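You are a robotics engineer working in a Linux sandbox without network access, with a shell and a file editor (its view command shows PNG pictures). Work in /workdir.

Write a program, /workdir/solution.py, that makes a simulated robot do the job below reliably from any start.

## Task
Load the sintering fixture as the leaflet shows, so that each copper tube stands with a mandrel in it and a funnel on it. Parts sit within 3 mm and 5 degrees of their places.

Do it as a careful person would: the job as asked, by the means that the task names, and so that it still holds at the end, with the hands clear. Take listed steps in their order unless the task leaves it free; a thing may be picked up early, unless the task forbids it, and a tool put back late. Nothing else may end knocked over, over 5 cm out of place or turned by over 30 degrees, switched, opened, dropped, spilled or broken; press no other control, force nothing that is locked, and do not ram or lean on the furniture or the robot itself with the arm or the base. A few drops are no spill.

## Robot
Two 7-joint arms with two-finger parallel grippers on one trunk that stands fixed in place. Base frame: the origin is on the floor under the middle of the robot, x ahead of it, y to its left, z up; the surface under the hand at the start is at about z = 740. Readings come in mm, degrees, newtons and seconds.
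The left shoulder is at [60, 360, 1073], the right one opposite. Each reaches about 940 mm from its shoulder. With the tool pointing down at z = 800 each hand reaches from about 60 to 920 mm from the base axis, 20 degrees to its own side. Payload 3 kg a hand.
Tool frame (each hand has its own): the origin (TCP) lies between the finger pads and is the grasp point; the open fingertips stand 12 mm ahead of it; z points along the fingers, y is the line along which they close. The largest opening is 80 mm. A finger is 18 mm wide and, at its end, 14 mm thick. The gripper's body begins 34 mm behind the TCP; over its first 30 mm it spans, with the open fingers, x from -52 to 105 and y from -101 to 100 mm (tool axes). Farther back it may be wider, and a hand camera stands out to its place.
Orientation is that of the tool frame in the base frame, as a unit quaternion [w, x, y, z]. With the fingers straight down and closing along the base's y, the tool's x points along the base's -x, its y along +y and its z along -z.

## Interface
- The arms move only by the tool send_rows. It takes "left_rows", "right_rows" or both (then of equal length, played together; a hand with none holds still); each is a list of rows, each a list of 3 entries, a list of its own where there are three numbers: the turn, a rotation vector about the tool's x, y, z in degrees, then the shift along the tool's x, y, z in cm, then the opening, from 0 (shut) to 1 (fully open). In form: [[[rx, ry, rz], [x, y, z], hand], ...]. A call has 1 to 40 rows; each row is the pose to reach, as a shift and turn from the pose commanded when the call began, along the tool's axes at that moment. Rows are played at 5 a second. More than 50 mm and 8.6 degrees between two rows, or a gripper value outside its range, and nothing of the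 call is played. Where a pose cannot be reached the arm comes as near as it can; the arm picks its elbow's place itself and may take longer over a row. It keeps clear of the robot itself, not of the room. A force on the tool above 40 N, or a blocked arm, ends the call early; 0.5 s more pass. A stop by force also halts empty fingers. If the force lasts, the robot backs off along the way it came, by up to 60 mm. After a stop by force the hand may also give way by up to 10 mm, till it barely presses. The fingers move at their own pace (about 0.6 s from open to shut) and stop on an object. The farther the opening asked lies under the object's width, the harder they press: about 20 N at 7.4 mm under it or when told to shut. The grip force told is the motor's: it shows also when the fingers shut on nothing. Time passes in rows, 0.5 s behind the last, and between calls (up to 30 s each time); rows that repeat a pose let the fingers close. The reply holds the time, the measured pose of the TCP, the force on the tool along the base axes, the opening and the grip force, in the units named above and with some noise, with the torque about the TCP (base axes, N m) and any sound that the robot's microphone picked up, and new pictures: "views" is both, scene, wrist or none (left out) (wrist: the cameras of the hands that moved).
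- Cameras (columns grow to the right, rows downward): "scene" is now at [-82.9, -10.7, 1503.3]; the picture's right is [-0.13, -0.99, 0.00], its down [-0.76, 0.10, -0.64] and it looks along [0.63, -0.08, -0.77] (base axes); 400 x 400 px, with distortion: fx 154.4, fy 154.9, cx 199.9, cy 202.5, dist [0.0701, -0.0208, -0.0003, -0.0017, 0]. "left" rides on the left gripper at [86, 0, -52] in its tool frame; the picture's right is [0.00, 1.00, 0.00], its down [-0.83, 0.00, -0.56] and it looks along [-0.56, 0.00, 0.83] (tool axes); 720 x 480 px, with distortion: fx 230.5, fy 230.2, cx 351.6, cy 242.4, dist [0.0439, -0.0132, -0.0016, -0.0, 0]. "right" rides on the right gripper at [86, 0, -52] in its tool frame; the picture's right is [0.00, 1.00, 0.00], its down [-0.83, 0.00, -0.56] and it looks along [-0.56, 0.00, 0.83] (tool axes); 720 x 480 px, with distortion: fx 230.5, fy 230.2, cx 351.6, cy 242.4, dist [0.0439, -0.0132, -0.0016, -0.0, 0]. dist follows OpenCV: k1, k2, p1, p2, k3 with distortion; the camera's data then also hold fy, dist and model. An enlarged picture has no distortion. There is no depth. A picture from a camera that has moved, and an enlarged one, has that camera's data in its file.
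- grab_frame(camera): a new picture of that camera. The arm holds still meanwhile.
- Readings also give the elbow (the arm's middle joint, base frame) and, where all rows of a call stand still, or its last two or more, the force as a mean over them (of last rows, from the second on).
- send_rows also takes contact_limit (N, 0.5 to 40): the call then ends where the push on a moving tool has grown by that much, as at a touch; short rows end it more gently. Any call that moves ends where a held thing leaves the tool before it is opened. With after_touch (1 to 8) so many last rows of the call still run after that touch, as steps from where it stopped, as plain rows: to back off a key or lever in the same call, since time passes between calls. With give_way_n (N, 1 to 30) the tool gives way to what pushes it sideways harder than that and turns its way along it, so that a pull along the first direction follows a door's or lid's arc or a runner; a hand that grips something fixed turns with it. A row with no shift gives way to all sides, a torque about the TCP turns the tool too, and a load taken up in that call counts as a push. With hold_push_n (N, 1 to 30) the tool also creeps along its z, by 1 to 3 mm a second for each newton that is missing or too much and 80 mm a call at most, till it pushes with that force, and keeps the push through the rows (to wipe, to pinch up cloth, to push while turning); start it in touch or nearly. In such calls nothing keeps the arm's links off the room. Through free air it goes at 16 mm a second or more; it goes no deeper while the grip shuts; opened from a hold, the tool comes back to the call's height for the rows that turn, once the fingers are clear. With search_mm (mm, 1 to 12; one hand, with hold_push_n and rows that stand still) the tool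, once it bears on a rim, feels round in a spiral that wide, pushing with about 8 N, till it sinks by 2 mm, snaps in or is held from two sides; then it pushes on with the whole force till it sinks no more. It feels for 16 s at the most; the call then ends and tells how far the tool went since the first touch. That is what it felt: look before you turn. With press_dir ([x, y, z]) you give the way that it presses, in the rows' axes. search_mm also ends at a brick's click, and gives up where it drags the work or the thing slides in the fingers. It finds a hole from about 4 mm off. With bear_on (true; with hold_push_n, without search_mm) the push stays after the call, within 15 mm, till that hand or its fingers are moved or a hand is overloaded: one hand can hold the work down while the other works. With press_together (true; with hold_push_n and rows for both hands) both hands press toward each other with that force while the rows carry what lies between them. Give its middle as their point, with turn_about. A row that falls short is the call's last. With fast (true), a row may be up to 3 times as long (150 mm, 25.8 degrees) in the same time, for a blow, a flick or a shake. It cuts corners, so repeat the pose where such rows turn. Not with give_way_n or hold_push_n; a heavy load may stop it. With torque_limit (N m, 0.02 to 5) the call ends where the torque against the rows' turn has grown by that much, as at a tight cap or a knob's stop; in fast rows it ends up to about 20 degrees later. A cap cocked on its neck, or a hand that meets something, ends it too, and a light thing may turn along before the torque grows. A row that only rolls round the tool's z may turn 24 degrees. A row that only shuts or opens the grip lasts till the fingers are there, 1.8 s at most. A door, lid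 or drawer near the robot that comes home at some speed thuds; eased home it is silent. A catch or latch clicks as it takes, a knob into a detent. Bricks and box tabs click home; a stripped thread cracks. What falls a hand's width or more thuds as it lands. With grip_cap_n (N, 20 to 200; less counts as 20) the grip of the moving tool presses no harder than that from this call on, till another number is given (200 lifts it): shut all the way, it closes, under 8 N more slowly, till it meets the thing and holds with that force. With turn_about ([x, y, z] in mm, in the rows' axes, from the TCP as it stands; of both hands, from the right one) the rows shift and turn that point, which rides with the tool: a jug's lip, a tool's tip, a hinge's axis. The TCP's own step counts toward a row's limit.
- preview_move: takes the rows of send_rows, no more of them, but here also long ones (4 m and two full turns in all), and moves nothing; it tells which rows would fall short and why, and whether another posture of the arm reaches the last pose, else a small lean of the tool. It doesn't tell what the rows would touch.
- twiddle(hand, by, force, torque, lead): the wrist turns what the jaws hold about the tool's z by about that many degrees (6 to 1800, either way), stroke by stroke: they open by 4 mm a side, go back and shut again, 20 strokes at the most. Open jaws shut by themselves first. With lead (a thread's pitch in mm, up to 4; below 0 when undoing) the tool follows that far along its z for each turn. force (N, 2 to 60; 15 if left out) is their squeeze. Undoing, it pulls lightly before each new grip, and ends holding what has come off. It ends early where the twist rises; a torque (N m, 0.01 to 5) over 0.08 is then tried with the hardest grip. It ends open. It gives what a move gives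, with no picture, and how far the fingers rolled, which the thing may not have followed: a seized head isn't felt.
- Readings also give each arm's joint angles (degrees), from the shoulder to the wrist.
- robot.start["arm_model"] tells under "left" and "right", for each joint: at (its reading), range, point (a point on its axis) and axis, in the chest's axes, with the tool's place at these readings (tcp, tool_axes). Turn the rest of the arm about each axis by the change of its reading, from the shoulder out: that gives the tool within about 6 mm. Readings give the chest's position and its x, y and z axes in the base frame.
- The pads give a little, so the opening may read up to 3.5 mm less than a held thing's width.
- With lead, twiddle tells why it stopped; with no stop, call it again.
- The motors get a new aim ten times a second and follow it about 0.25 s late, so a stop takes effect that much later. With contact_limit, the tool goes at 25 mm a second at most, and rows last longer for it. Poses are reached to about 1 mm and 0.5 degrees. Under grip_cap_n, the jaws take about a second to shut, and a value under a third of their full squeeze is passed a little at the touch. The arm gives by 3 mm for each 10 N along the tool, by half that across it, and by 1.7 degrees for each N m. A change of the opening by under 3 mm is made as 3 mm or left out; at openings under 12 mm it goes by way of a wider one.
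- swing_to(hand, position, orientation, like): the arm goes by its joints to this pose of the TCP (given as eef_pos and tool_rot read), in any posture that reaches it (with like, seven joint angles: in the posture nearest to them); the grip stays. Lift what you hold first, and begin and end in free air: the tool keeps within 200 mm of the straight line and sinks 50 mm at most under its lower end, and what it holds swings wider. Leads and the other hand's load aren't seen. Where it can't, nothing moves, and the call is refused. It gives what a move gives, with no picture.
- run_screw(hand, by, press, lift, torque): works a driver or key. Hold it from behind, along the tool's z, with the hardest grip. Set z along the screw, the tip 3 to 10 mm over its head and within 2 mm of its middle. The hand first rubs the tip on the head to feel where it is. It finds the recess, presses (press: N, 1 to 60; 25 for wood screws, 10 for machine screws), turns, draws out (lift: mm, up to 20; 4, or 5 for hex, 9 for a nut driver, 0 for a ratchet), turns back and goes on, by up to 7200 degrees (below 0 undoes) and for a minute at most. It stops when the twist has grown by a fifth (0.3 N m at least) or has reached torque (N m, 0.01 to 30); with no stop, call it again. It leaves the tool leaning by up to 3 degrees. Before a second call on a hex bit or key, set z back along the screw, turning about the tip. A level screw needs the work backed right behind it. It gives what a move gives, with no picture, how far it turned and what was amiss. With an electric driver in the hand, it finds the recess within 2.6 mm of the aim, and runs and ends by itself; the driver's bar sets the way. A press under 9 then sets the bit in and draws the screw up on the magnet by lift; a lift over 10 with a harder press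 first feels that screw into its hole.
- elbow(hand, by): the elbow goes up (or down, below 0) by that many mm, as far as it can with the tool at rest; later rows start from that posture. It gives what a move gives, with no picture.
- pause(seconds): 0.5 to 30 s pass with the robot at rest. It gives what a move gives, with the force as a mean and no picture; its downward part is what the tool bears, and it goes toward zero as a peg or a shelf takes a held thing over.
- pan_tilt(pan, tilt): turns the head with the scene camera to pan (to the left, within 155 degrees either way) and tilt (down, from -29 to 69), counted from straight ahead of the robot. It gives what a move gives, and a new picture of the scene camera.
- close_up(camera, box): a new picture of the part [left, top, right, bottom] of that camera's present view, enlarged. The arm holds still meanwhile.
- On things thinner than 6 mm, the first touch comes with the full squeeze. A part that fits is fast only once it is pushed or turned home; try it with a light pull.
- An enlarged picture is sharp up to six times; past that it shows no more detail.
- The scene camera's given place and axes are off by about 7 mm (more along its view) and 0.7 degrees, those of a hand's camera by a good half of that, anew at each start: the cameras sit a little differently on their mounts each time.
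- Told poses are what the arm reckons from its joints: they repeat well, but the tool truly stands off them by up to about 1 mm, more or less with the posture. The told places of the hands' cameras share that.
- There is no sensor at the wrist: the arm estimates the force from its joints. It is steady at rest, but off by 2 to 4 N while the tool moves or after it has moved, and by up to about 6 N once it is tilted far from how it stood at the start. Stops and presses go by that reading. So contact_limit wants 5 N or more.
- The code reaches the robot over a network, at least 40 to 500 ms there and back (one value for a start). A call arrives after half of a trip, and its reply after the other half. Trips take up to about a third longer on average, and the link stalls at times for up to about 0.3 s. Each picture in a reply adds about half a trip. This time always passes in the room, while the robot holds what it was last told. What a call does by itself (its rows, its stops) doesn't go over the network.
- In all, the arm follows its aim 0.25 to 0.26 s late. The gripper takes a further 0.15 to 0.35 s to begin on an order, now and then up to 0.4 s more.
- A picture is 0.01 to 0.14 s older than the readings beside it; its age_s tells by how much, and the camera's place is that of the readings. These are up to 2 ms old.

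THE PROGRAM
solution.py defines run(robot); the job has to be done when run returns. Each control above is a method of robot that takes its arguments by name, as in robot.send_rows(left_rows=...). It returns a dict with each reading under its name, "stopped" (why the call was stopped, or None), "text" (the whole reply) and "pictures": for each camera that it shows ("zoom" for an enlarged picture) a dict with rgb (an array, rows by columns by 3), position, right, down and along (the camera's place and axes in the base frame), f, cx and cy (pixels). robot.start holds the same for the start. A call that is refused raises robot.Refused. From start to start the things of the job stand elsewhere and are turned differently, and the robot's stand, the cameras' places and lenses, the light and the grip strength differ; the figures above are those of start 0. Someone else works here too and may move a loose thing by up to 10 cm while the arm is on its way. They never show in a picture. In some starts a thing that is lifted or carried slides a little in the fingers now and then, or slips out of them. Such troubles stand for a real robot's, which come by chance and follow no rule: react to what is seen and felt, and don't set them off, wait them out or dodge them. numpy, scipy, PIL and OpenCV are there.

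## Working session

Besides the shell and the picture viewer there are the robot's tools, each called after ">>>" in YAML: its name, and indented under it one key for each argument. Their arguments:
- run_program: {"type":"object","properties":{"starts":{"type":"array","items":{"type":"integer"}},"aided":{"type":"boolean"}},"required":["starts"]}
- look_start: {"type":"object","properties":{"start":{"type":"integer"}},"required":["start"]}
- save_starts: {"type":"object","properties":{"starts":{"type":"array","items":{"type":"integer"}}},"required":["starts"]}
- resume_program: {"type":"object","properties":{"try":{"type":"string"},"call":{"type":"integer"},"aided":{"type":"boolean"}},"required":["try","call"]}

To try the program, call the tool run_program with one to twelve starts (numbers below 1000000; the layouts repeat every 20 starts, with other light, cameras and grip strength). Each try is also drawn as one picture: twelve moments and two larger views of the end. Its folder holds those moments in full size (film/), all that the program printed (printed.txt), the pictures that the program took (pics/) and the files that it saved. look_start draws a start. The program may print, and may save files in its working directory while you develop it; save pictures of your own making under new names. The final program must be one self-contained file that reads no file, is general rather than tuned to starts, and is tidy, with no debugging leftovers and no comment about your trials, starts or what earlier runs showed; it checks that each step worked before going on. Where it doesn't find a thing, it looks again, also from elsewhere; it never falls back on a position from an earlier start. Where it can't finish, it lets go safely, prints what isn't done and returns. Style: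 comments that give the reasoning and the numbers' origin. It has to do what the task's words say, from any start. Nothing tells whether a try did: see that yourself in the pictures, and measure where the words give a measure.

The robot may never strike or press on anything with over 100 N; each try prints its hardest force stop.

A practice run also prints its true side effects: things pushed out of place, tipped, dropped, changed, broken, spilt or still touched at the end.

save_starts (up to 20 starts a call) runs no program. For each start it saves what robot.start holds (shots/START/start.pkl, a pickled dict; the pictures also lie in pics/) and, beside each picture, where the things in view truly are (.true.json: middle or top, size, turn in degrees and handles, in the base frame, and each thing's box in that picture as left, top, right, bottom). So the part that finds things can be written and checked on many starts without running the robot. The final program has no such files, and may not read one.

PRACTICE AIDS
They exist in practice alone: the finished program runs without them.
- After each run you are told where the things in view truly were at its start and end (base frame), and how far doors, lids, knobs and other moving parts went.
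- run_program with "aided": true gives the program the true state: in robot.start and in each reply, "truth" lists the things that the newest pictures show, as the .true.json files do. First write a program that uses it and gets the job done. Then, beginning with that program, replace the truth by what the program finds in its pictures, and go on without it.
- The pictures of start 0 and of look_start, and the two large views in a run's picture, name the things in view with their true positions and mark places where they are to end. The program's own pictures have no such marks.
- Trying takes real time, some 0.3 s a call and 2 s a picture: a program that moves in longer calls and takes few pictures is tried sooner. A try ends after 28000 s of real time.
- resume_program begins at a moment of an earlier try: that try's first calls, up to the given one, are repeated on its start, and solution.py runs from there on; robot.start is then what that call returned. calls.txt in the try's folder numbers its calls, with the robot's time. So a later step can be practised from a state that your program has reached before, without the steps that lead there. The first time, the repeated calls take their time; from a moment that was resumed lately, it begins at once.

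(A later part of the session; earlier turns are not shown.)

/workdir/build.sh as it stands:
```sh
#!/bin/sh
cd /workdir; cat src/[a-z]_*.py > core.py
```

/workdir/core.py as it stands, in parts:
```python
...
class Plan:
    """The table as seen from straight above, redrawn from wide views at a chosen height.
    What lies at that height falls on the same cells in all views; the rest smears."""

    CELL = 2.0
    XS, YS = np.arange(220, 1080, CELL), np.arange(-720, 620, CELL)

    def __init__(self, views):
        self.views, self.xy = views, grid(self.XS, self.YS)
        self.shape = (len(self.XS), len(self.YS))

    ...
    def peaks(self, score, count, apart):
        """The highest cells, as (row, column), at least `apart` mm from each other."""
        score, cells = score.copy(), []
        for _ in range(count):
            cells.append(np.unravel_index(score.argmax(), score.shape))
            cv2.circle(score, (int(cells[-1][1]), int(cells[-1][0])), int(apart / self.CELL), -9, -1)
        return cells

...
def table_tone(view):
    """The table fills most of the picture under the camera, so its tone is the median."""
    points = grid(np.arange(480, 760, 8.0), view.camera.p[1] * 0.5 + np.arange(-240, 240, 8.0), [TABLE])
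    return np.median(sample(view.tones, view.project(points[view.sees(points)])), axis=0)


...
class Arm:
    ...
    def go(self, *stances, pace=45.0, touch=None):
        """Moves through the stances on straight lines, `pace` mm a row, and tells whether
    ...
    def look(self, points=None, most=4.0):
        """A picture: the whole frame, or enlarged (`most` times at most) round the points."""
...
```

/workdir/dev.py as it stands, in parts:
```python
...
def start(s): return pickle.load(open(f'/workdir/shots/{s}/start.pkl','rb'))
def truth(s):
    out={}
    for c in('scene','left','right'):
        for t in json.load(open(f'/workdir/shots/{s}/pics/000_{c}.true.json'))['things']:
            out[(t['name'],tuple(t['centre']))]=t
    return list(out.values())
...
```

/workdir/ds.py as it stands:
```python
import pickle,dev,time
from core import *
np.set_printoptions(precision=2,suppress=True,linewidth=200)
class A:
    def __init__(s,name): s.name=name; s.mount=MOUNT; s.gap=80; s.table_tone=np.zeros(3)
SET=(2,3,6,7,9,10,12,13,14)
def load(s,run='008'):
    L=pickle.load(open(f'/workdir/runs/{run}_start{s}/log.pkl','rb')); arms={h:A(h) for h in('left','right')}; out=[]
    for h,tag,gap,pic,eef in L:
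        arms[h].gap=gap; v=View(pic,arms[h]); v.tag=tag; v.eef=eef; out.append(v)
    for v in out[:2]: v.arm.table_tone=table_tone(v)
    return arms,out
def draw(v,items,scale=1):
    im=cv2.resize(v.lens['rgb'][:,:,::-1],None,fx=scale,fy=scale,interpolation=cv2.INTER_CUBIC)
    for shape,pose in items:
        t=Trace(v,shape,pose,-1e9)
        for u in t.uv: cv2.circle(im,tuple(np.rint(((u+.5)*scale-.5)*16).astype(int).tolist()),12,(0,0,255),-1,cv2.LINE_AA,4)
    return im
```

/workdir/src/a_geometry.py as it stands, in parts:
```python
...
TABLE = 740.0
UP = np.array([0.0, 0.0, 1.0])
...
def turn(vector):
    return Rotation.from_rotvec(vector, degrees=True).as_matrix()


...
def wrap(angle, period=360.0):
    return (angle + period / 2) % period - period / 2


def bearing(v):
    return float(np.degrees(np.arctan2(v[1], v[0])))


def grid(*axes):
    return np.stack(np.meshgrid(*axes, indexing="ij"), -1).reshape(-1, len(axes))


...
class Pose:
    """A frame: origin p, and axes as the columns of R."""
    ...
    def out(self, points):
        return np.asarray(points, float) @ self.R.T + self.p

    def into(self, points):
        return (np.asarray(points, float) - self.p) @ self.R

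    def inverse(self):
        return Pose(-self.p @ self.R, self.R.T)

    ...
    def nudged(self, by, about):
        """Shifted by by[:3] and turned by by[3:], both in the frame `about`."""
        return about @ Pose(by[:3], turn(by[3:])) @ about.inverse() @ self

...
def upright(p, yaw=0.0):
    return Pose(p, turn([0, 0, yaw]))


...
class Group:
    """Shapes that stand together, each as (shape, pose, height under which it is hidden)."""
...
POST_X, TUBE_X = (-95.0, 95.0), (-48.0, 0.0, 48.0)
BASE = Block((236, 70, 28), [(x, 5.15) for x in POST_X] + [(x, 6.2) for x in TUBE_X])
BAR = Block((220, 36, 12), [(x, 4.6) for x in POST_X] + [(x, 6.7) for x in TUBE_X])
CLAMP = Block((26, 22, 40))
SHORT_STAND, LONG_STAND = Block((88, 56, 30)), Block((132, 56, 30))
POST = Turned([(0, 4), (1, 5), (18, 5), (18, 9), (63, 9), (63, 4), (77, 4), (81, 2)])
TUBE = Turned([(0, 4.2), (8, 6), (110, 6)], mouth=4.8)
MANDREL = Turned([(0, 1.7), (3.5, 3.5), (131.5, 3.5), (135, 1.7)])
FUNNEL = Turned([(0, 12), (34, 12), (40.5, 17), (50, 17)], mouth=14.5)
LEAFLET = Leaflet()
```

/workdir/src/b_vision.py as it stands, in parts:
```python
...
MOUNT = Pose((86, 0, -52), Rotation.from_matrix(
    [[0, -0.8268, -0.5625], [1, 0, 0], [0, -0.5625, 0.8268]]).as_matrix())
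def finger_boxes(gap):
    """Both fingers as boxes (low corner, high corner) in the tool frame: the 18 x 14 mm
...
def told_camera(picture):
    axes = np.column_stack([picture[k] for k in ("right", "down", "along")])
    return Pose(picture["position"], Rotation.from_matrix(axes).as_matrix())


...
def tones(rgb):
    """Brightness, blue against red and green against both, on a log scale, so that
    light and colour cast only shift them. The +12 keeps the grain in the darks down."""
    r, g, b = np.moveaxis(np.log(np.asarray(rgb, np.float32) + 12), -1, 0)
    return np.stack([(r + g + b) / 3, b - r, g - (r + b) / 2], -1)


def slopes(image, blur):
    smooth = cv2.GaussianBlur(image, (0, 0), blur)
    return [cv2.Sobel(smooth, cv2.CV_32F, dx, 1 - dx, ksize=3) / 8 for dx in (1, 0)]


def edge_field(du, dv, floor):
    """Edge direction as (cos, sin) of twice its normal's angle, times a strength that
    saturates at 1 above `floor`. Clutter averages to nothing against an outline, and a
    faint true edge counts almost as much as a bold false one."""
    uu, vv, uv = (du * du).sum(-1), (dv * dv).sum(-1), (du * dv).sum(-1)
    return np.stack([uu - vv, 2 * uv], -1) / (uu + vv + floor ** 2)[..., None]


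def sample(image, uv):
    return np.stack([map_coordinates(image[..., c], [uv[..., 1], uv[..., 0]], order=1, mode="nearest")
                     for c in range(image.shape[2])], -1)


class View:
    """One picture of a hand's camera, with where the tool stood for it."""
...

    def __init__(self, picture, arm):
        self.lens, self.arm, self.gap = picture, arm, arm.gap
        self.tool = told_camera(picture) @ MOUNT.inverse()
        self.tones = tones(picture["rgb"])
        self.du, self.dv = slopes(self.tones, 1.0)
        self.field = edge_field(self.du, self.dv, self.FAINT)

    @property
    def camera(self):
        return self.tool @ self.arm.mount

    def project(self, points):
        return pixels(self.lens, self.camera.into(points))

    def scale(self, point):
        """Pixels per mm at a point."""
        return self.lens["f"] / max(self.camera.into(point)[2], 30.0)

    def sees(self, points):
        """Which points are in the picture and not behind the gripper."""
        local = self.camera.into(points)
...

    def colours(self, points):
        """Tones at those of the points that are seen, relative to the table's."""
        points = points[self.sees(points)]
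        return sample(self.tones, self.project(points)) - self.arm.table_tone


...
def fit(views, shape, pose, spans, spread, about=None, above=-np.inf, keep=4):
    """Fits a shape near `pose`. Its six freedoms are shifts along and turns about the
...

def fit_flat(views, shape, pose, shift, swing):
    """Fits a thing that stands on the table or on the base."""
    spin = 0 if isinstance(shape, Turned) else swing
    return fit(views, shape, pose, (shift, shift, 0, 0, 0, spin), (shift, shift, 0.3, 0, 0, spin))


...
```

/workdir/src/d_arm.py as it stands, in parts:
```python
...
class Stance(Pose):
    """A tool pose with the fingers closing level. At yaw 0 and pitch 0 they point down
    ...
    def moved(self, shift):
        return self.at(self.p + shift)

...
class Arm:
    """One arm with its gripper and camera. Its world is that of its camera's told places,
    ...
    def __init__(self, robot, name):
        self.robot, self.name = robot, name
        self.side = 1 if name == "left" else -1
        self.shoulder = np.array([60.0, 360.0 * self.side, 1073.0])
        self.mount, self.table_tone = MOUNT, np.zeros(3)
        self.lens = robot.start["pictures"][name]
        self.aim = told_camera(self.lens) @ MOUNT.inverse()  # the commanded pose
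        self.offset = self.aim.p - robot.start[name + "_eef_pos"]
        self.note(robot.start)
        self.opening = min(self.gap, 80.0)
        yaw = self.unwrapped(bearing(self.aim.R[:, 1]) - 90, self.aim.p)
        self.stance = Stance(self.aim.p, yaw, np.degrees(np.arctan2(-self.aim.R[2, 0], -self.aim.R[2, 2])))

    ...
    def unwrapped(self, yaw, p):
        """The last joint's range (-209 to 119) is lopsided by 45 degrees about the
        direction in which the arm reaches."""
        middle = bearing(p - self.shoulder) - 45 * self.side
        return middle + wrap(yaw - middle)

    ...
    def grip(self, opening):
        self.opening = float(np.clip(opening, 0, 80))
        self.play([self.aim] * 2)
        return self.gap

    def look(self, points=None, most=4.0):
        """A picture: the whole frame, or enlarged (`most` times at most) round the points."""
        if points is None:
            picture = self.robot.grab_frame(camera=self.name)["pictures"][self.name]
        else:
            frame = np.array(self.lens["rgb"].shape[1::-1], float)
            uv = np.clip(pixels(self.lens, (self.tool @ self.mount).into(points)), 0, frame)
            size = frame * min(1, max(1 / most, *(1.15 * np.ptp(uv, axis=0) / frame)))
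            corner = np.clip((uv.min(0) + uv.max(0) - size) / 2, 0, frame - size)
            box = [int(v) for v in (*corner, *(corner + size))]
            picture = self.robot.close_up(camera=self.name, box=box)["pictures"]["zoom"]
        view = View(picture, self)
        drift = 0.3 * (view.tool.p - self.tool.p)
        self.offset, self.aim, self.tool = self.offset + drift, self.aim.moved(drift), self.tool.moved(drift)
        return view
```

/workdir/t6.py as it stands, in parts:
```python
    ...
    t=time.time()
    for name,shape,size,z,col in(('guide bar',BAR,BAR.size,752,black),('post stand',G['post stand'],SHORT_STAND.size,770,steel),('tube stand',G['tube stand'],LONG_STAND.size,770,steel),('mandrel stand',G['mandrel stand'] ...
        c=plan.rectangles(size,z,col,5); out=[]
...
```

```bash
cd /workdir && python - <<'EOF'
s=open('src/b_vision.py').read()
s=s.replace('''        self.tool = told_camera(picture) @ MOUNT.inverse()
        self.tones''','''        self.told = told_camera(picture) @ MOUNT.inverse()
        self.tones''')
s=s.replace('''    @property
    def camera(self):''','''    @property
    def tool(self):
        return self.told.moved(self.arm.bias)

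    @property
    def camera(self):''')
s=s.replace('''    def colours(self, points):
        """Tones at those of the points that are seen, relative to the table's."""
        points = points[self.sees(points)]
        return sample(self.tones, self.project(points)) - self.arm.table_tone
''','''    def share(self, colour, points):
        """How much of a colour class there is at those of the points that are seen."""
        points = points[self.sees(points)]
        if not len(points):
            return 0.0
        return float(colour(sample(self.tones, self.project(points)) - self.arm.table_tone).mean())

    def room(self):
        """A mask of the pixels that show the room rather than the gripper."""
        rows, columns = self.tones.shape[:2]
        mask = np.zeros((rows, columns), np.float32)
        mask[4:min(rows - 4, int(self.lens["cy"] + 0.82 * self.lens["f"])), 4:-4] = 1
        for box in finger_boxes(self.gap):
            corners = grid(*(box + [[-2], [2]]).T)
            cv2.fillConvexPoly(mask, cv2.convexHull(self.project(self.tool.out(corners)).astype(np.int32)), 0)
        return mask

    def redraw(self, image, points):
        """The image's values at a sheet of points (rows by columns by 3); 0 outside it."""
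        uv = np.clip(self.project(points), -9, 9999).astype(np.float32)
        return cv2.remap(image, uv, None, cv2.INTER_LINEAR)
''')
s=s.replace('''def fit_flat(views, shape, pose, shift, swing):
    """Fits a thing that stands on the table or on the base."""
    spin = 0 if isinstance(shape, Turned) else swing
    return fit(views, shape, pose, (shift, shift, 0, 0, 0, spin), (shift, shift, 0.3, 0, 0, spin))
''','''def fit_flat(views, shape, pose, along, across, swing):
    """Fits a thing that stands on the table or on the base."""
    spin = 0 if isinstance(shape, Turned) else swing
    return fit(views, shape, pose, (along, across, 0, 0, 0, spin), (along, across, 0.3, 0, 0, spin))
''')
open('src/b_vision.py','w').write(s)
EOF
cat > src/c_survey.py <<'EOF'

# ------------------------------------------------------------------ finding things on the table

# Colour classes, from 0 to 1, of tones relative to the table's.

def ramp(value, low, high):
    return np.clip((value - low) / (high - low), 0, 1)


def black(tone):
    return ramp(tone[..., 0], -0.25, -0.6)


def steel(tone):
    return ramp(tone[..., 1], 0.02, 0.11) * ramp(tone[..., 1], 0.6, 0.4) * ramp(tone[..., 0], -0.8, -0.5)


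def blue(tone):
    return ramp(tone[..., 1], 0.4, 0.7)


def copper(tone):
    return ramp(tone[..., 1], -0.25, -0.5)


def colourless(tone):
    return 1 - copper(tone) - blue(tone)


def table_tone(view):
    """The table fills most of the picture under the camera, so its tone is the median."""
    points = grid(np.arange(480, 760, 8.0), view.camera.p[1] * 0.5 + np.arange(-240, 240, 8.0), [TABLE])
    return np.median(sample(view.tones, view.project(points[view.sees(points)])), axis=0)


class Plan:
    """The table as seen from straight above, redrawn from wide views at a chosen height.
    What lies at that height falls on the same cells in all views; the rest smears."""

    CELL = 2.0
    XS, YS = np.arange(230, 1050, CELL), np.arange(-620, 570, CELL)

    def __init__(self, views):
        self.views, self.shape = views, (len(self.XS), len(self.YS))

    def mean(self, z, feature):
        """A feature of the redrawn tones, averaged over the views; near ones count most."""
        points = grid(self.XS, self.YS, [z]).reshape(*self.shape, 3)
        total, weights = 0, 0.02
        for view in self.views:
            layer = view.redraw(np.dstack([view.tones - view.arm.table_tone, view.room()]).astype(np.float32), points)
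            seen = cv2.erode(layer[..., 3], np.ones((5, 5)))
            weight = (seen * (400 / np.linalg.norm(points - view.camera.p, axis=-1)) ** 3)[..., None]
            total, weights = total + feature(layer[..., :3]) * weight, weights + weight
        return (total / weights).astype(np.float32)

    def peaks(self, score, count, apart):
        """The highest cells, as (row, column), at least `apart` mm from each other."""
        score, cells = score.copy(), []
        for _ in range(count):
            cells.append(np.unravel_index(score.argmax(), score.shape))
            cv2.circle(score, (int(cells[-1][1]), int(cells[-1][0])), int(apart / self.CELL), -9, -1)
        return cells

    def place(self, cell):
        return np.array([self.XS[cell[0]], self.YS[cell[1]], TABLE])

    def rectangles(self, size, colour, count):
        """Likely poses of a box's top face: edges all round it, and the right colour inside
        it but not beside it."""
        maps = self.mean(TABLE + size[2], lambda image: np.dstack([edge_field(*slopes(image, 0.7), 0.02), colour(image)]))
        cosine, sine, tint = cv2.split(maps)
        a, b = size[0] / 2, size[1] / 2
        reach = int((np.hypot(a, b) + 14) / self.CELL)
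        offsets = grid(*[np.arange(-reach, reach + 1) * self.CELL] * 2)
        best, yaws = np.full(self.shape, -9, np.float32), np.zeros(self.shape)

        def correlate(image, kernel):
            return cv2.filter2D(image, -1, kernel.reshape(2 * reach + 1, -1).astype(np.float32), borderType=cv2.BORDER_CONSTANT)

        for yaw in np.arange(0, 180, 180 / round(a / 2)):
            u, v = abs(offsets @ turn([0, 0, yaw])[:2, :2]).T
            sides = np.exp(-((v - b) / 2.5) ** 2) * (u < a)
            ends = np.exp(-((u - a) / 2.5) ** 2) * (v < b)
            edges = 0.6 * sides / sides.sum() - 0.4 * ends / ends.sum()
            inside = (u < a - 2) & (v < b - 2)
            beside = (u < a + 12) & (v < b + 12) & ((u > a + 3) | (v > b + 3))
            score = (correlate(cosine, edges * np.cos(np.radians(2 * yaw)))
                     - correlate(sine, edges * np.sin(np.radians(2 * yaw)))
                     + 0.5 * correlate(tint, inside / inside.sum() - beside / beside.sum()))
            yaws[score > best] = yaw
            best = np.maximum(best, score)
        return [upright(self.place(cell), yaws[cell]) for cell in self.peaks(best, count, b)]

    def blobs(self, heights, colour, count):
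        """Places over which the colour shows at all of these heights, with how fully."""
        score = np.mean([self.mean(TABLE + z, lambda image: colour(image)[..., None]) for z in heights], axis=0)
        score = cv2.GaussianBlur(score, (0, 0), 2.5)
        return [(upright(self.place(cell)), float(score[cell])) for cell in self.peaks(score, count, 30)]


def best_views(views, pose, count=4):
    """The views that show a place largest."""
    around = pose.out(grid([-30, 30], [-20, 20], [20]))
    return sorted(views, key=lambda v: (-v.sees(around).sum(), -v.scale(pose.p)))[:count]


def find_leaflet(views, base):
    """The leaflet's print agrees between the views only when they are redrawn on its own
    plane, so leaning planes behind the base are tried in turn."""
    us, vs = np.arange(-480, 480, 5.0), np.arange(15, 285, 5.0)
    sheet = LEAFLET.points(grid(us, vs)).reshape(len(us), len(vs), 3)
    prints = [np.tanh((cv2.GaussianBlur(v.tones[..., 0], (0, 0), 1.5) - cv2.GaussianBlur(v.tones[..., 0], (0, 0), 6)) / 0.15)
              * v.room() for v in views]
    guesses = []
    for yaw, behind in grid(np.arange(-122, -57, 4.0), np.arange(40, 330, 8.0)):
        plane = upright(base.p + [behind, 0, 0], yaw)
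        layers = np.array([view.redraw(image, plane.out(sheet)) for view, image in zip(views, prints)])
        agreement = np.convolve((layers.sum(0) ** 2 - (layers ** 2).sum(0)).sum(1), np.ones(80), "same")
        guesses.append((agreement.max(), upright(plane.out([us[agreement.argmax()], 0, 0]), yaw)))
    return fit_flat(views, LEAFLET, max(guesses, key=lambda g: g[0])[1], 45, 15, 4)
EOF
python - <<'EOF'
s=open('/workdir/src/d_arm.py').read()
s=s.replace('''        self.mount, self.table_tone = MOUNT, np.zeros(3)
''','''        self.mount, self.bias, self.table_tone = MOUNT, np.zeros(3), np.zeros(3)
        self.part = None  # what it holds
''')
s=s.replace('''        drift = 0.3 * (view.tool.p - self.tool.p)
        self.offset, self.aim, self.tool = self.offset + drift, self.aim.moved(drift), self.tool.moved(drift)
        return view
''','''        self.shift_world(0.3 * (view.tool.p - self.tool.p))
        return view

    def shift_world(self, by):
        self.offset, self.aim, self.tool = self.offset + by, self.aim.moved(by), self.tool.moved(by)
''')
open('/workdir/src/d_arm.py','w').write(s)
s=open('/workdir/ds.py').read()
s=s.replace("s.table_tone=np.zeros(3)","s.table_tone=np.zeros(3); s.bias=np.zeros(3)")
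open('/workdir/ds.py','w').write(s)
EOF
cat > src/e_plan.py <<'EOF'

# ------------------------------------------------------------------ the kit and the room round it

class Kind:
    """One kind of part. It is gripped `hold` above its underside, where it is `width` wide.
    Its seats lie at `xs` along the base; going down, its underside meets the fixture at
    the height `entry` and comes to rest at `rest`."""

    def __init__(self, name, shape, colour, width, hold, xs, entry, rest):
        self.name, self.shape, self.colour, self.width, self.hold = name, shape, colour, width, hold
        self.xs, self.entry, self.rest = xs, entry, rest
        self.opening = width + 14  # 7 mm of play for each finger


# In the leaflet's order. Each part is held as high as the pads allow, so that the fingers
# stay above its neighbours; the bar so low that the fingertips just miss the table.
KIT = POSTS, BARS, TUBES, MANDRELS, FUNNELS = (
    Kind("post", POST, colourless, 18, 57, POST_X, 28, 10),
    Kind("guide bar", BAR, black, 36, 13.5, (0.0,), 91, 73),
    Kind("tube", TUBE, copper, 12, 97, TUBE_X, 85, 8),
    Kind("mandrel", MANDREL, colourless, 7, 120, TUBE_X, 118, 15.5),
    Kind("funnel", FUNNEL, blue, 34, 46, TUBE_X, 150.5, 85))

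# The gripper's body as its description gives it, and the wrist behind it.
BODY = np.array([((-52, -101, -130), (105, 101, -34)), ((-80, -80, -270), (80, 80, -130))], float)


class Thing:
    """Something in the room; its pose is None while it isn't known."""

    def __init__(self, shape, pose=None):
        self.shape, self.pose = shape, pose


class Part(Thing):
    def __init__(self, kind, stand=None, hole=None):
        super().__init__(kind.shape)
        self.kind = kind
        self.stand, self.hole = stand, hole  # where it waits, and its pose in that stand
        self.grip = None                     # its pose in the tool's frame, while it is held
        self.seat = None                     # its place along the base, once it sits there


class Stand(Thing):
    def __init__(self, shape, kind, xs, floor):
        super().__init__(shape)
        self.kind = kind
        self.parts = [Part(kind, self, Pose((x, 0, floor))) for x in xs]

    def waiting(self):
        return [part for part in self.parts if part.stand is self]

    def loaded(self):
        return Group([(self.shape, Pose(), -1)] + [(p.shape, p.hole, self.shape.height) for p in self.waiting()])

    def put(self, pose):
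        self.pose = pose
        for part in self.waiting():
            part.pose = pose and pose @ part.hole


def distance(boxes, points):
    """The least distance of the points from the boxes."""
    if not len(points):
        return np.inf
    outside = np.maximum(np.maximum(boxes[:, :1] - points, points - boxes[:, 1:]), 0)
    return float(np.sqrt((outside ** 2).sum(-1).min()))


def near(cloud, p, radius):
    return cloud[np.hypot(*(cloud[:, :2] - p[:2]).T) < radius]


def clearance(stance, gap, cloud):
    """How far the hand is from the cloud and the table. The fingertips may come to 1 mm
    from the table, whose height is known well."""
    fingers = finger_boxes(gap)
    down = -stance.R[2]
    tips, body = (stance.p[2] - TABLE - (boxes * down).max(1).sum(1).max() for boxes in (fingers, BODY))
    return min(distance(np.vstack([fingers, BODY]), stance.into(cloud)), body, np.inf if tips > 1 else 0)


def effort(arm, stance, gap, cloud):
    """The cost of working in a stance; infinite if it is out of reach or too tight."""
    strain = max(arm.strain(stance), arm.strain(stance.moved(70 * UP)))
    if strain > 0.9:
        return np.inf
    room = clearance(stance, gap, cloud)
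    if room < 3:
        return np.inf
    askance = abs(stance.heading - bearing(stance.p - arm.shoulder))
    return (3 * max(strain + 0.3, 0) ** 2 + 3 * max(1 - room / 16, 0) ** 2 + abs(stance.pitch) / 24 + askance / 300)


def picking_stances(arm, part, pitch):
    """Stances that close the fingers across the part, at its grasp point."""
    if isinstance(part.shape, Block):
        headings = part.pose.yaw + np.array([0, 180])
    else:
        headings = np.arange(0, 360, 15)
    point = part.pose.out(part.kind.hold * UP)
    # Leaning dips a corner of the 18 mm wide fingertip.
    point[2] = max(point[2], TABLE + 1.4 + 12 * np.cos(np.radians(pitch)) + 9 * abs(np.sin(np.radians(pitch))))
    return [Stance(point, arm.unwrapped(heading, point), pitch) for heading in headings]


def placing_stance(part, grip, goal, heading):
    """The stance near that heading which brings the part, held so, upright to the goal."""
    axis = grip.R[:, 2]
    stance = Stance(goal.p, heading, np.degrees(np.arctan2(-axis[0], -axis[2])))
    if isinstance(part.shape, Block):
        stance = Stance(goal.p, heading + wrap(goal.yaw - (stance @ grip).yaw, 180), stance.pitch)
    return stance.moved(-stance.R @ grip.p)


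def best_placing(arm, part, grip, goal, cloud, heading):
    """The cheapest way to set the part down, coming from that heading: (cost, stance)."""
    headings = goal.yaw + np.arange(0, 360, 180 if isinstance(part.shape, Block) else 15)
    stances = [placing_stance(part, grip, goal, arm.unwrapped(h, goal.p)) for h in headings]
    cloud = near(cloud, goal.p, 300)
    return min(((effort(arm, s, part.kind.opening, cloud) + abs(s.heading - heading) / 400, s) for s in stances),
               key=lambda option: option[0])


def best_way(arms, part, goal, cloud):
    """The cheapest way to bring a part to a goal in one grip: (cost, arm, picking stance)."""
    best, around = (np.inf, None, None), near(cloud, part.pose.p, 330)
    for pitch, arm in itertools.product((0, 12, -12, 24, 36), arms):
        if abs(pitch) / 12 > best[0]:
            continue
        cost, stance = min(((effort(arm, s, part.kind.opening, around), s) for s in picking_stances(arm, part, pitch)),
                           key=lambda option: option[0])
        if cost < best[0]:
            cost += best_placing(arm, part, stance.inverse() @ part.pose, goal, cloud, stance.heading)[0]
            best = min(best, (cost, arm, stance), key=lambda option: option[0])
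    return best
EOF
sh build.sh
cat > t8.py <<'EOF'
from ds import *
BASES={0:(610,-50),1:(710,50),2:(660,-150),3:(660,-50),4:(660,0),5:(710,-100),6:(660,-50),7:(710,50),8:(610,-100),9:(710,-50),10:(560,50),11:(660,0),12:(710,0),13:(710,-50),14:(610,-50),15:(760,-50),16:(660,50),17:(710,0),18:(710,-50),19:(710,0)}
class R: pass
NM={'ceramic post':POSTS,'guide bar':BARS,'swaged tube':TUBES,'steel mandrel':MANDRELS,'powder funnel':FUNNELS}
for s in range(20):
    r=R(); r.start=dev.start(s); arms=[Arm(r,h) for h in('left','right')]
    base=upright([*BASES[s],740],90); things=[Thing(BASE,base)]+[Thing(CLAMP,base@Pose((x,0,0))) for x in(-128,128)]; parts=[]
    for t in dev.truth(s):
        p=upright([*t['centre'][:2],t['foot_top_z'][0]],t['yaw'])
        if t['name'] in NM: q=Part(NM[t['name']]); q.pose=p; parts.append(q)
        elif 'stand' in t['name']: things.append(Thing(SHORT_STAND if 'post' in t['name'] else LONG_STAND,p))
        else: things.append(Thing(LEAFLET,p@Pose((0,-96,0))))
    t0=time.time(); out=[]
    for k in KIT:
        for x in k.xs:
            goal=base@Pose((x,0,k.rest)); opts=[]
            for q in parts:
                if q.kind is k and q.seat is None:
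                    cloud=np.vstack([t.pose.out(t.shape.skin) for t in things+parts if t is not q])
                    opts.append((*best_way(arms,q,goal,cloud),q,cloud))
            if not opts: continue
            c,arm,st,q,cloud=min(opts,key=lambda o:o[0])
            if arm: pl=best_placing(arm,q,st.inverse()@q.pose,goal,cloud,st.heading)[1]; out.append(f'{k.name[0]}{arm.name[0].upper()}{c:.1f}({st.heading:.0f},{pl.heading:.0f}'+(f',p{st.pitch:.0f})' if st.pitch else ')'))
            else: out.append(f'{k.name[0]}**NONE{q.pose.p[:2]}')
            q.pose=goal; q.seat=x
    print(s,*out,round(time.time()-t0))
EOF
python t8.py
```

```text
0 pR0.7(75,15) pL0.1(-15,-30) gR0.4(87,90) tL0.9(-45,-45) tL0.9(-45,-45) tL0.9(0,-30) mL1.0(-60,-45) mR1.1(45,30) mR1.0(0,30) fL0.1(-60,-45) fR0.3(-15,60) fR1.3(0,60,p-12) 4
1 pR0.8(45,30) pL0.0(-15,-15) gL1.2(-142,-90) tL1.1(30,-30) tL1.0(30,0) tL0.8(-15,-30) mR1.5(45,30) mR2.2(45,45,p12) mR2.8(15,30,p12) fL0.3(-45,-45) fL1.4(-45,-60) fR6.5(60,225,p-12) 3
2 pR0.5(45,15) pR0.1(45,30) g**NONE[ 530. -261.] tR2.0(60,15) tR2.3(60,45,p12) tL1.7(-15,-30) mR1.2(-45,15) mR1.2(-45,15) mR1.0(0,15) fR0.1(45,45) fR0.3(15,60) fR0.3(0,60) 3
3 pR1.2(45,165) pL0.0(-30,-30) g**NONE[757.   1.] tL1.7(15,-30) tL1.0(15,-30) tL0.8(-15,-30) mR1.1(45,30) mR1.1(45,30) mR1.0(0,30) fR0.2(0,45) fR0.4(0,60) fL3.9(-30,-75,p24) 4
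4 pR0.6(60,30) pL0.4(-15,45) gL3.1(-91,-90,p-12) tL1.0(30,-30) tL1.0(30,-30) tL0.8(-15,-30) mR1.2(-30,15) mR1.2(-30,30) mR1.0(15,30) fL0.1(-30,-45) fR0.3(-0,60) fR0.6(120,60) 2
5 pR0.5(45,30) pR0.2(45,30) gR0.4(54,90) tR3.5(45,-0,p24) tL3.1(30,-30,p12) tL2.1(-15,-30,p12) mR1.1(45,30) mR1.1(45,30) mR1.0(-0,15) fR0.2(60,45) fR0.3(0,60) fR0.3(-0,60) 3
6 pR0.5(45,30) pL0.0(-30,-30) gR1.7(36,90,p-12) tL1.6(-45,-45) tL0.9(-45,-45) tL0.8(-15,-30) mR1.1(-15,15) mR1.1(-15,15) mR1.0(0,30) fR0.2(30,45) fR0.3(0,60) f**NONE[738.  40.] 3
7 pL1.3(-45,-60,p12) pL0.1(0,-15) gL0.6(-124,-90) tL1.0(-45,-30) tL0.9(-45,-30) tL0.8(-0,-0) mR1.4(60,30) mR2.2(45,45,p12) mR2.8(15,30,p12) fL0.3(-45,-45) fR2.2(0,45,p12) fR6.9(180,225,p-12) 2
8 pR1.2(75,-60) pL0.0(-30,-30) gR0.4(97,90) tL1.2(-45,-45) tL0.9(-30,-30) tL0.8(-15,-30) mR1.1(-15,15) mR1.1(-15,15) mR1.0(-0,30) fR0.3(15,45) fR0.3(-15,60) fR0.9(165,60) 2
9 pR2.0(45,180,p12) pL0.3(-15,30) g**NONE[595.  44.] tL2.8(-30,-30,p12) tL2.1(-30,-30,p12) tL1.7(-15,-30) mR1.2(60,30) mR1.2(-30,15) mR1.2(15,30) fR0.2(-0,45) fR0.4(75,60) f**NONE[768.  -6.] 3
10 pL0.5(-30,-30) pL1.0(0,60) gR2.6(77,90,p12) tL1.0(30,-30) tL1.0(30,-30) tL0.8(-15,-30) mR1.2(-15,30) mR1.2(-15,30) mR1.0(15,30) fR0.1(45,45) fR0.3(15,60) fR0.6(-0,60) 3
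11 pL1.4(30,-45,p12) pL0.1(-15,-30) gR0.4(93,90) tL0.9(-45,-45) tL0.9(-45,-30) tL0.9(0,-30) mR1.1(-15,15) mR1.1(-15,30) mR1.0(15,30) fL0.1(-45,-45) fR0.2(30,60) fR0.2(15,60) 2
12 pL2.4(-30,-75,p24) pL0.0(-15,-15) g**NONE[ 549. -220.] tL2.2(-45,-30,p12) tL1.1(-45,-30) tL0.8(-15,-30) mR1.1(45,30) mR1.3(45,30) mR2.1(15,30,p12) fR0.2(0,45) fR0.5(0,60) fR4.4(30,-45,p12) 3
13 pR0.7(45,30) pL0.3(-15,30) gR0.4(34,90) tL2.8(-30,-30,p12) tL2.1(-30,-30,p12) tL1.0(-15,-30) mR1.0(30,30) mR1.0(30,30) mR1.2(-0,30) fR0.2(15,45) fR0.3(0,60) f**NONE[763. -41.] 2
14 pR0.7(45,-15) pR0.1(45,60) gL0.3(-50,-90) tL0.8(-45,-45) tL0.9(-45,-45) tL0.8(-15,-30) mR1.0(30,30) mR1.0(30,30) mR1.0(15,30) fR0.2(0,45) fR0.4(-30,60) fR0.3(0,60) 2
15 pR1.4(45,-45,p12) pR2.2(45,45,p24) gR5.7(53,90,p-12) tL4.9(-60,-30,p24) tL3.6(-60,-30,p24) tL2.4(-15,-30,p12) mR1.6(45,30) mR2.2(45,30,p12) mR2.4(0,30,p12) fR0.6(15,45) fR2.1(-0,60) fR7.5(0,-45,p24) 2
16 pL0.9(-30,-105) pL0.1(0,-15) gR0.3(39,90) tL1.0(30,-30) tL1.0(30,-30) tL0.8(-15,-30) mL1.0(-45,-30) mR1.2(-15,30) mL1.5(-45,-30) fR0.2(-0,45) fR0.4(15,60) fR4.8(180,60) 2
17 pR1.7(45,30,p12) pL0.3(-15,30) gR0.7(64,90) tL2.1(-15,-30,p12) tL1.0(-15,-30) tL0.8(-15,-30) mR1.2(-30,15) mR1.5(-30,30) mR2.1(15,30,p12) fR0.1(30,45) fR0.5(30,60) fR2.3(-0,60) 2
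18 pL4.3(-60,-45,p24) pL0.1(-15,-15) gR0.7(143,90) tL2.8(-30,-30,p12) tL2.2(-30,-30,p12) tL1.0(-15,-30) mR1.2(-30,15) mR1.2(-30,15) mR1.2(15,30) fR0.2(30,45) fR0.3(15,60) fR0.7(15,60) 2
19 pL2.1(-60,-45,p12) pL0.0(-15,-15) gR1.8(84,90,p12) tL2.2(-15,-30,p12) tL1.0(-15,-30) tL0.9(-15,-30) mR1.0(15,15) mR1.3(15,30) mR2.1(0,30,p12) fR0.1(45,45) fR0.5(15,60) fL0.3(-15,-60) 2
```

```bash
cd /workdir && cp core.py solution.py && cat >> solution.py <<'EOF'

import pickle
def run(robot):
    l,r=Arm(robot,'left'),Arm(robot,'right'); log=[]
    l.go(Stance([480,150,1100],0)); r.go(Stance([480,-300,1100],0))
    # right camera looks toward +y, about level
    print(r.go(Stance([480,-130,1130],90,50)))
    for yaw in (0,-45,-90,-135,-180,45):
        print(yaw,l.go(Stance([480,150,1060],yaw)))
        v=r.look(); z=r.look(l.tool.out(grid([-60,110],[-110,110],[-170,15])))
        log.append((yaw,l.tool.p,l.tool.R,v.lens,z.lens))
    pickle.dump(log,open('log.pkl','wb'))
EOF
```

```text
(no output)
```

>>> run_program:
  starts: [0]

```text
start 0: the program ran to its end; ended at 24 s after 21 calls; force stops 0; side effects: none; picture: runs/009_start0/film.png
truly, at the start (base frame, mm): ceramic post middle [459.0, 247.0, 792.0], turned -61.0 degrees; ceramic post middle [481.0, 209.0, 792.0], turned -61.0 degrees; guide bar middle [446.0, 21.0, 746.0], turned -93.0 degrees; swaged tube middle [581.0, 294.0, 801.0], turned -90.0 degrees; swaged tube middle [582.0, 250.0, 801.0], turned -90.0 degrees; swaged tube middle [582.0, 206.0, 801.0], turned -90.0 degrees; steel mandrel middle [487.0, -218.0, 813.0], turned -83.0 degrees; steel mandrel middle [493.0, -261.0, 813.0], turned -83.0 degrees; steel mandrel middle [498.0, -305.0, 813.0], turned -83.0 degrees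; powder funnel middle [385.0, -179.0, 765.0], turned 0.0 degrees; powder funnel middle [551.0, -445.0, 765.0], turned 131.0 degrees; powder funnel middle [383.0, -349.0, 765.0], turned 141.0 degrees; mandrel stand middle [493.0, -261.0, 755.0], turned -83.0 degrees; tube stand middle [582.0, 250.0, 755.0], turned -90.0 degrees; post stand middle [470.0, 228.0, 755.0], turned -61.0 degrees; sintering leaflet middle [817.0, -32.0, 873.0], turned -108.0 degrees
truly, at the end (base frame, mm): ceramic post middle [459.0, 247.0, 792.0], turned -61.0 degrees; ceramic post middle [481.0, 209.0, 792.0], turned -61.0 degrees; guide bar middle [446.0, 21.0, 746.0], turned -93.0 degrees; swaged tube middle [581.0, 294.0, 801.0], turned -90.0 degrees; swaged tube middle [582.0, 250.0, 801.0], turned -90.0 degrees; swaged tube middle [582.0, 206.0, 801.0], turned -90.0 degrees; steel mandrel middle [487.0, -218.0, 813.0], turned -83.0 degrees; powder funnel middle [385.0, -179.0, 765.0], turned 0.0 degrees; powder funnel middle [551.0, -445.0, 765.0], turned 131.0 degrees; powder funnel middle [383.0, -349.0, 765.0], turned 141.0 degrees; post stand middle [470.0, 228.0, 755.0], turned -61.0 degrees; tube stand middle [582.0, 250.0, 755.0], turned -90.0 degrees; mandrel stand middle [493.0, -261.0, 755.0], turned -83.0 degrees; sintering leaflet middle [817.0, -32.0, 873.0], turned -108.0 degrees
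True
0 True
-45 True
-90 True
-135 True
-180 True
45 True
```

```bash
cd /workdir && cat > t9.py <<'EOF'
from ds import *
L=pickle.load(open('runs/009_start0/log.pkl','rb')); a=A('right'); ims=[]
def box(im,v,T,lo,hi,col):
    C=grid(*zip(lo,hi)); uv=v.project(T.out(C))
    for i,j in itertools.combinations(range(8),2):
        if (C[i]!=C[j]).sum()==1: cv2.line(im,tuple(uv[i].astype(int).tolist()),tuple(uv[j].astype(int).tolist()),col,1,cv2.LINE_AA)
for yaw,p,R,w,z in L:
    v=View(z,a); im=z['rgb'][:,:,::-1].copy(); T=Pose(p,R)
    box(im,v,T,(-52,-101,-64),(105,101,-34),(0,0,255))
    ims.append(im[:480,40:680])
cv2.imwrite('v.png',np.vstack([np.hstack(ims[:3]),np.hstack(ims[3:])]))
EOF
python t9.py
```

```text
(no output)
```

View /workdir/v.png

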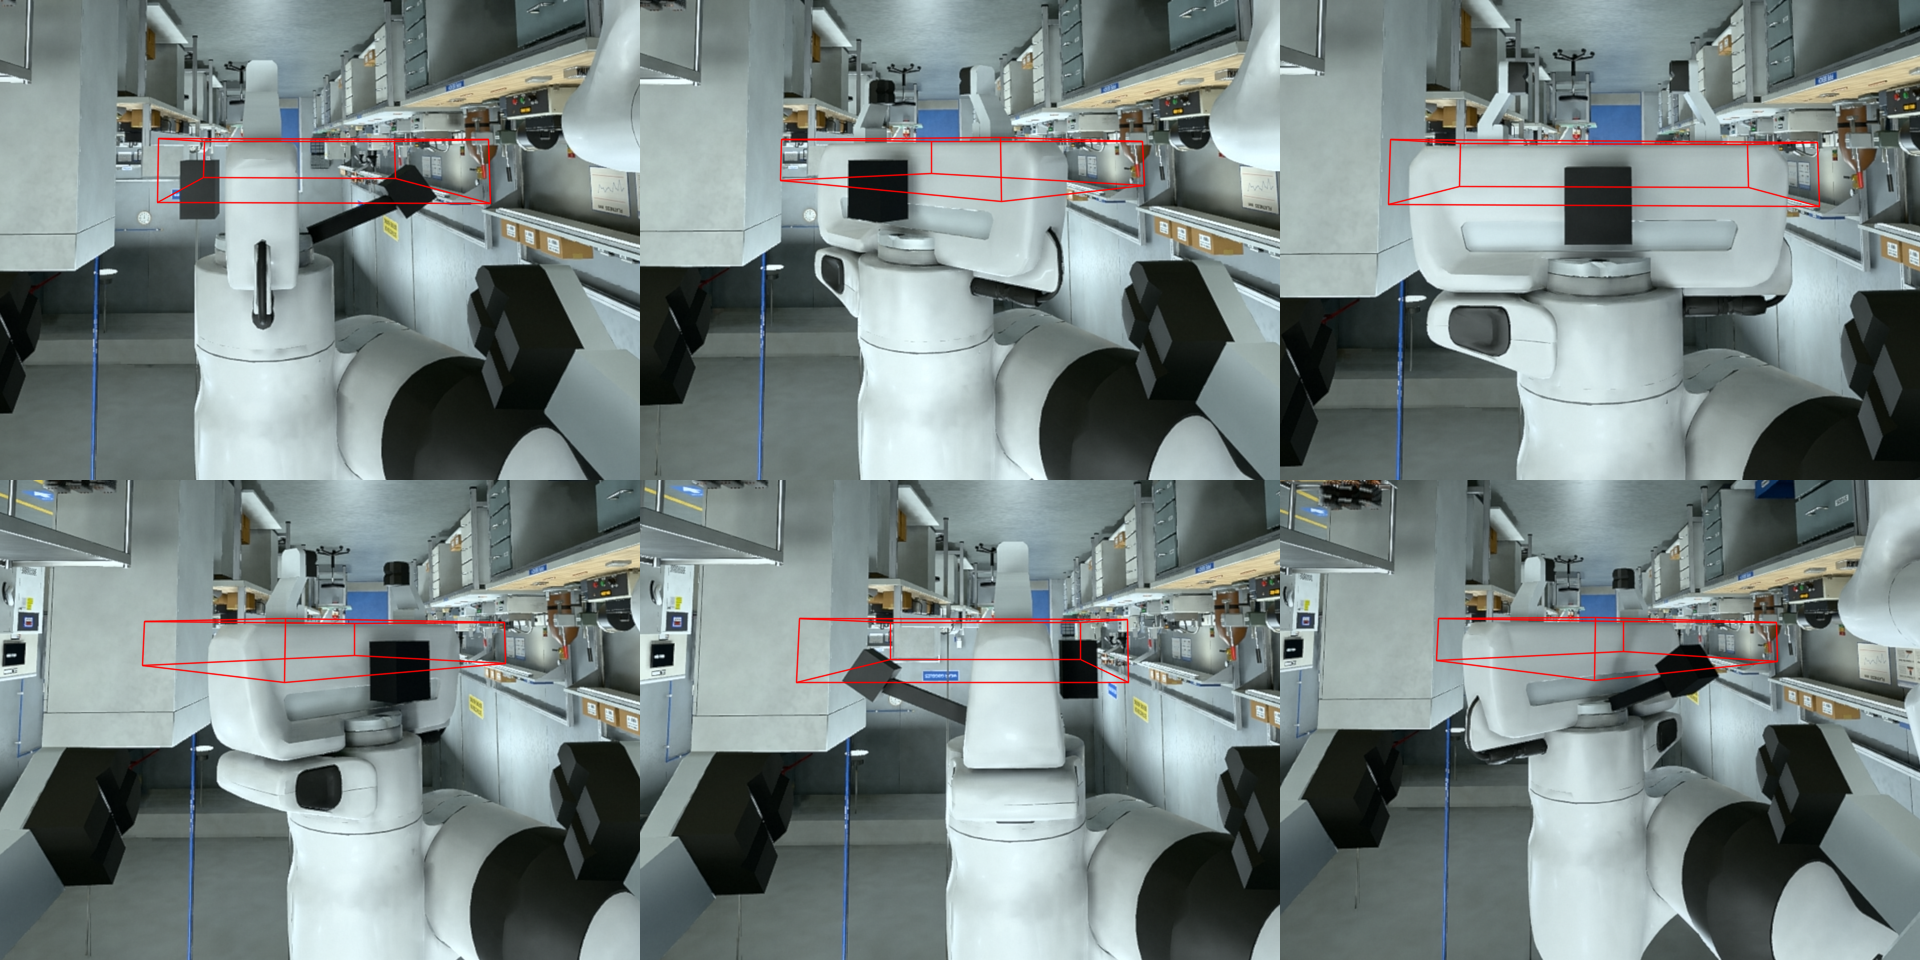

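```bash
cd /workdir && cat > t9.py <<'EOF'
from ds import *
L=pickle.load(open('runs/009_start0/log.pkl','rb')); a=A('right'); ims=[]
a.mount=MOUNT.nudged(np.array([0,0,0,0,0,0.]),MOUNT)
def box(im,v,T,lo,hi,col):
    C=grid(*zip(lo,hi)); uv=v.project(T.out(C))*1.5
    for i,j in itertools.combinations(range(8),2):
        if (C[i]!=C[j]).sum()==1: cv2.line(im,tuple(uv[i].astype(int).tolist()),tuple(uv[j].astype(int).tolist()),col,1,cv2.LINE_AA)
B=[((-22,-102,-60),(22,102,-34)),((-33,-104,-150),(33,104,-60)),((-53,-20,-90),(-22,20,-44)),((70,-20,-80),(106,20,-44)),((30,-10,-105),(80,10,-58)),((-60,-60,-270),(60,60,-110))]
for yaw,p,R,w,z in [L[i] for i in(0,2,4,5)]:
    v=View(z,a); im=cv2.resize(z['rgb'][:,:,::-1],None,fx=1.5,fy=1.5); T=Pose(p,R)
    for b,c in zip(B,[(0,0,255),(0,160,0),(255,0,0),(255,0,255),(0,200,255),(255,255,0)]): box(im,v,T,*b,c)
    ims.append(im[60:600,150:950])
cv2.imwrite('v.png',np.vstack([np.hstack(ims[:2]),np.hstack(ims[2:])]))
EOF
python t9.py
```

```text
(no output)
```

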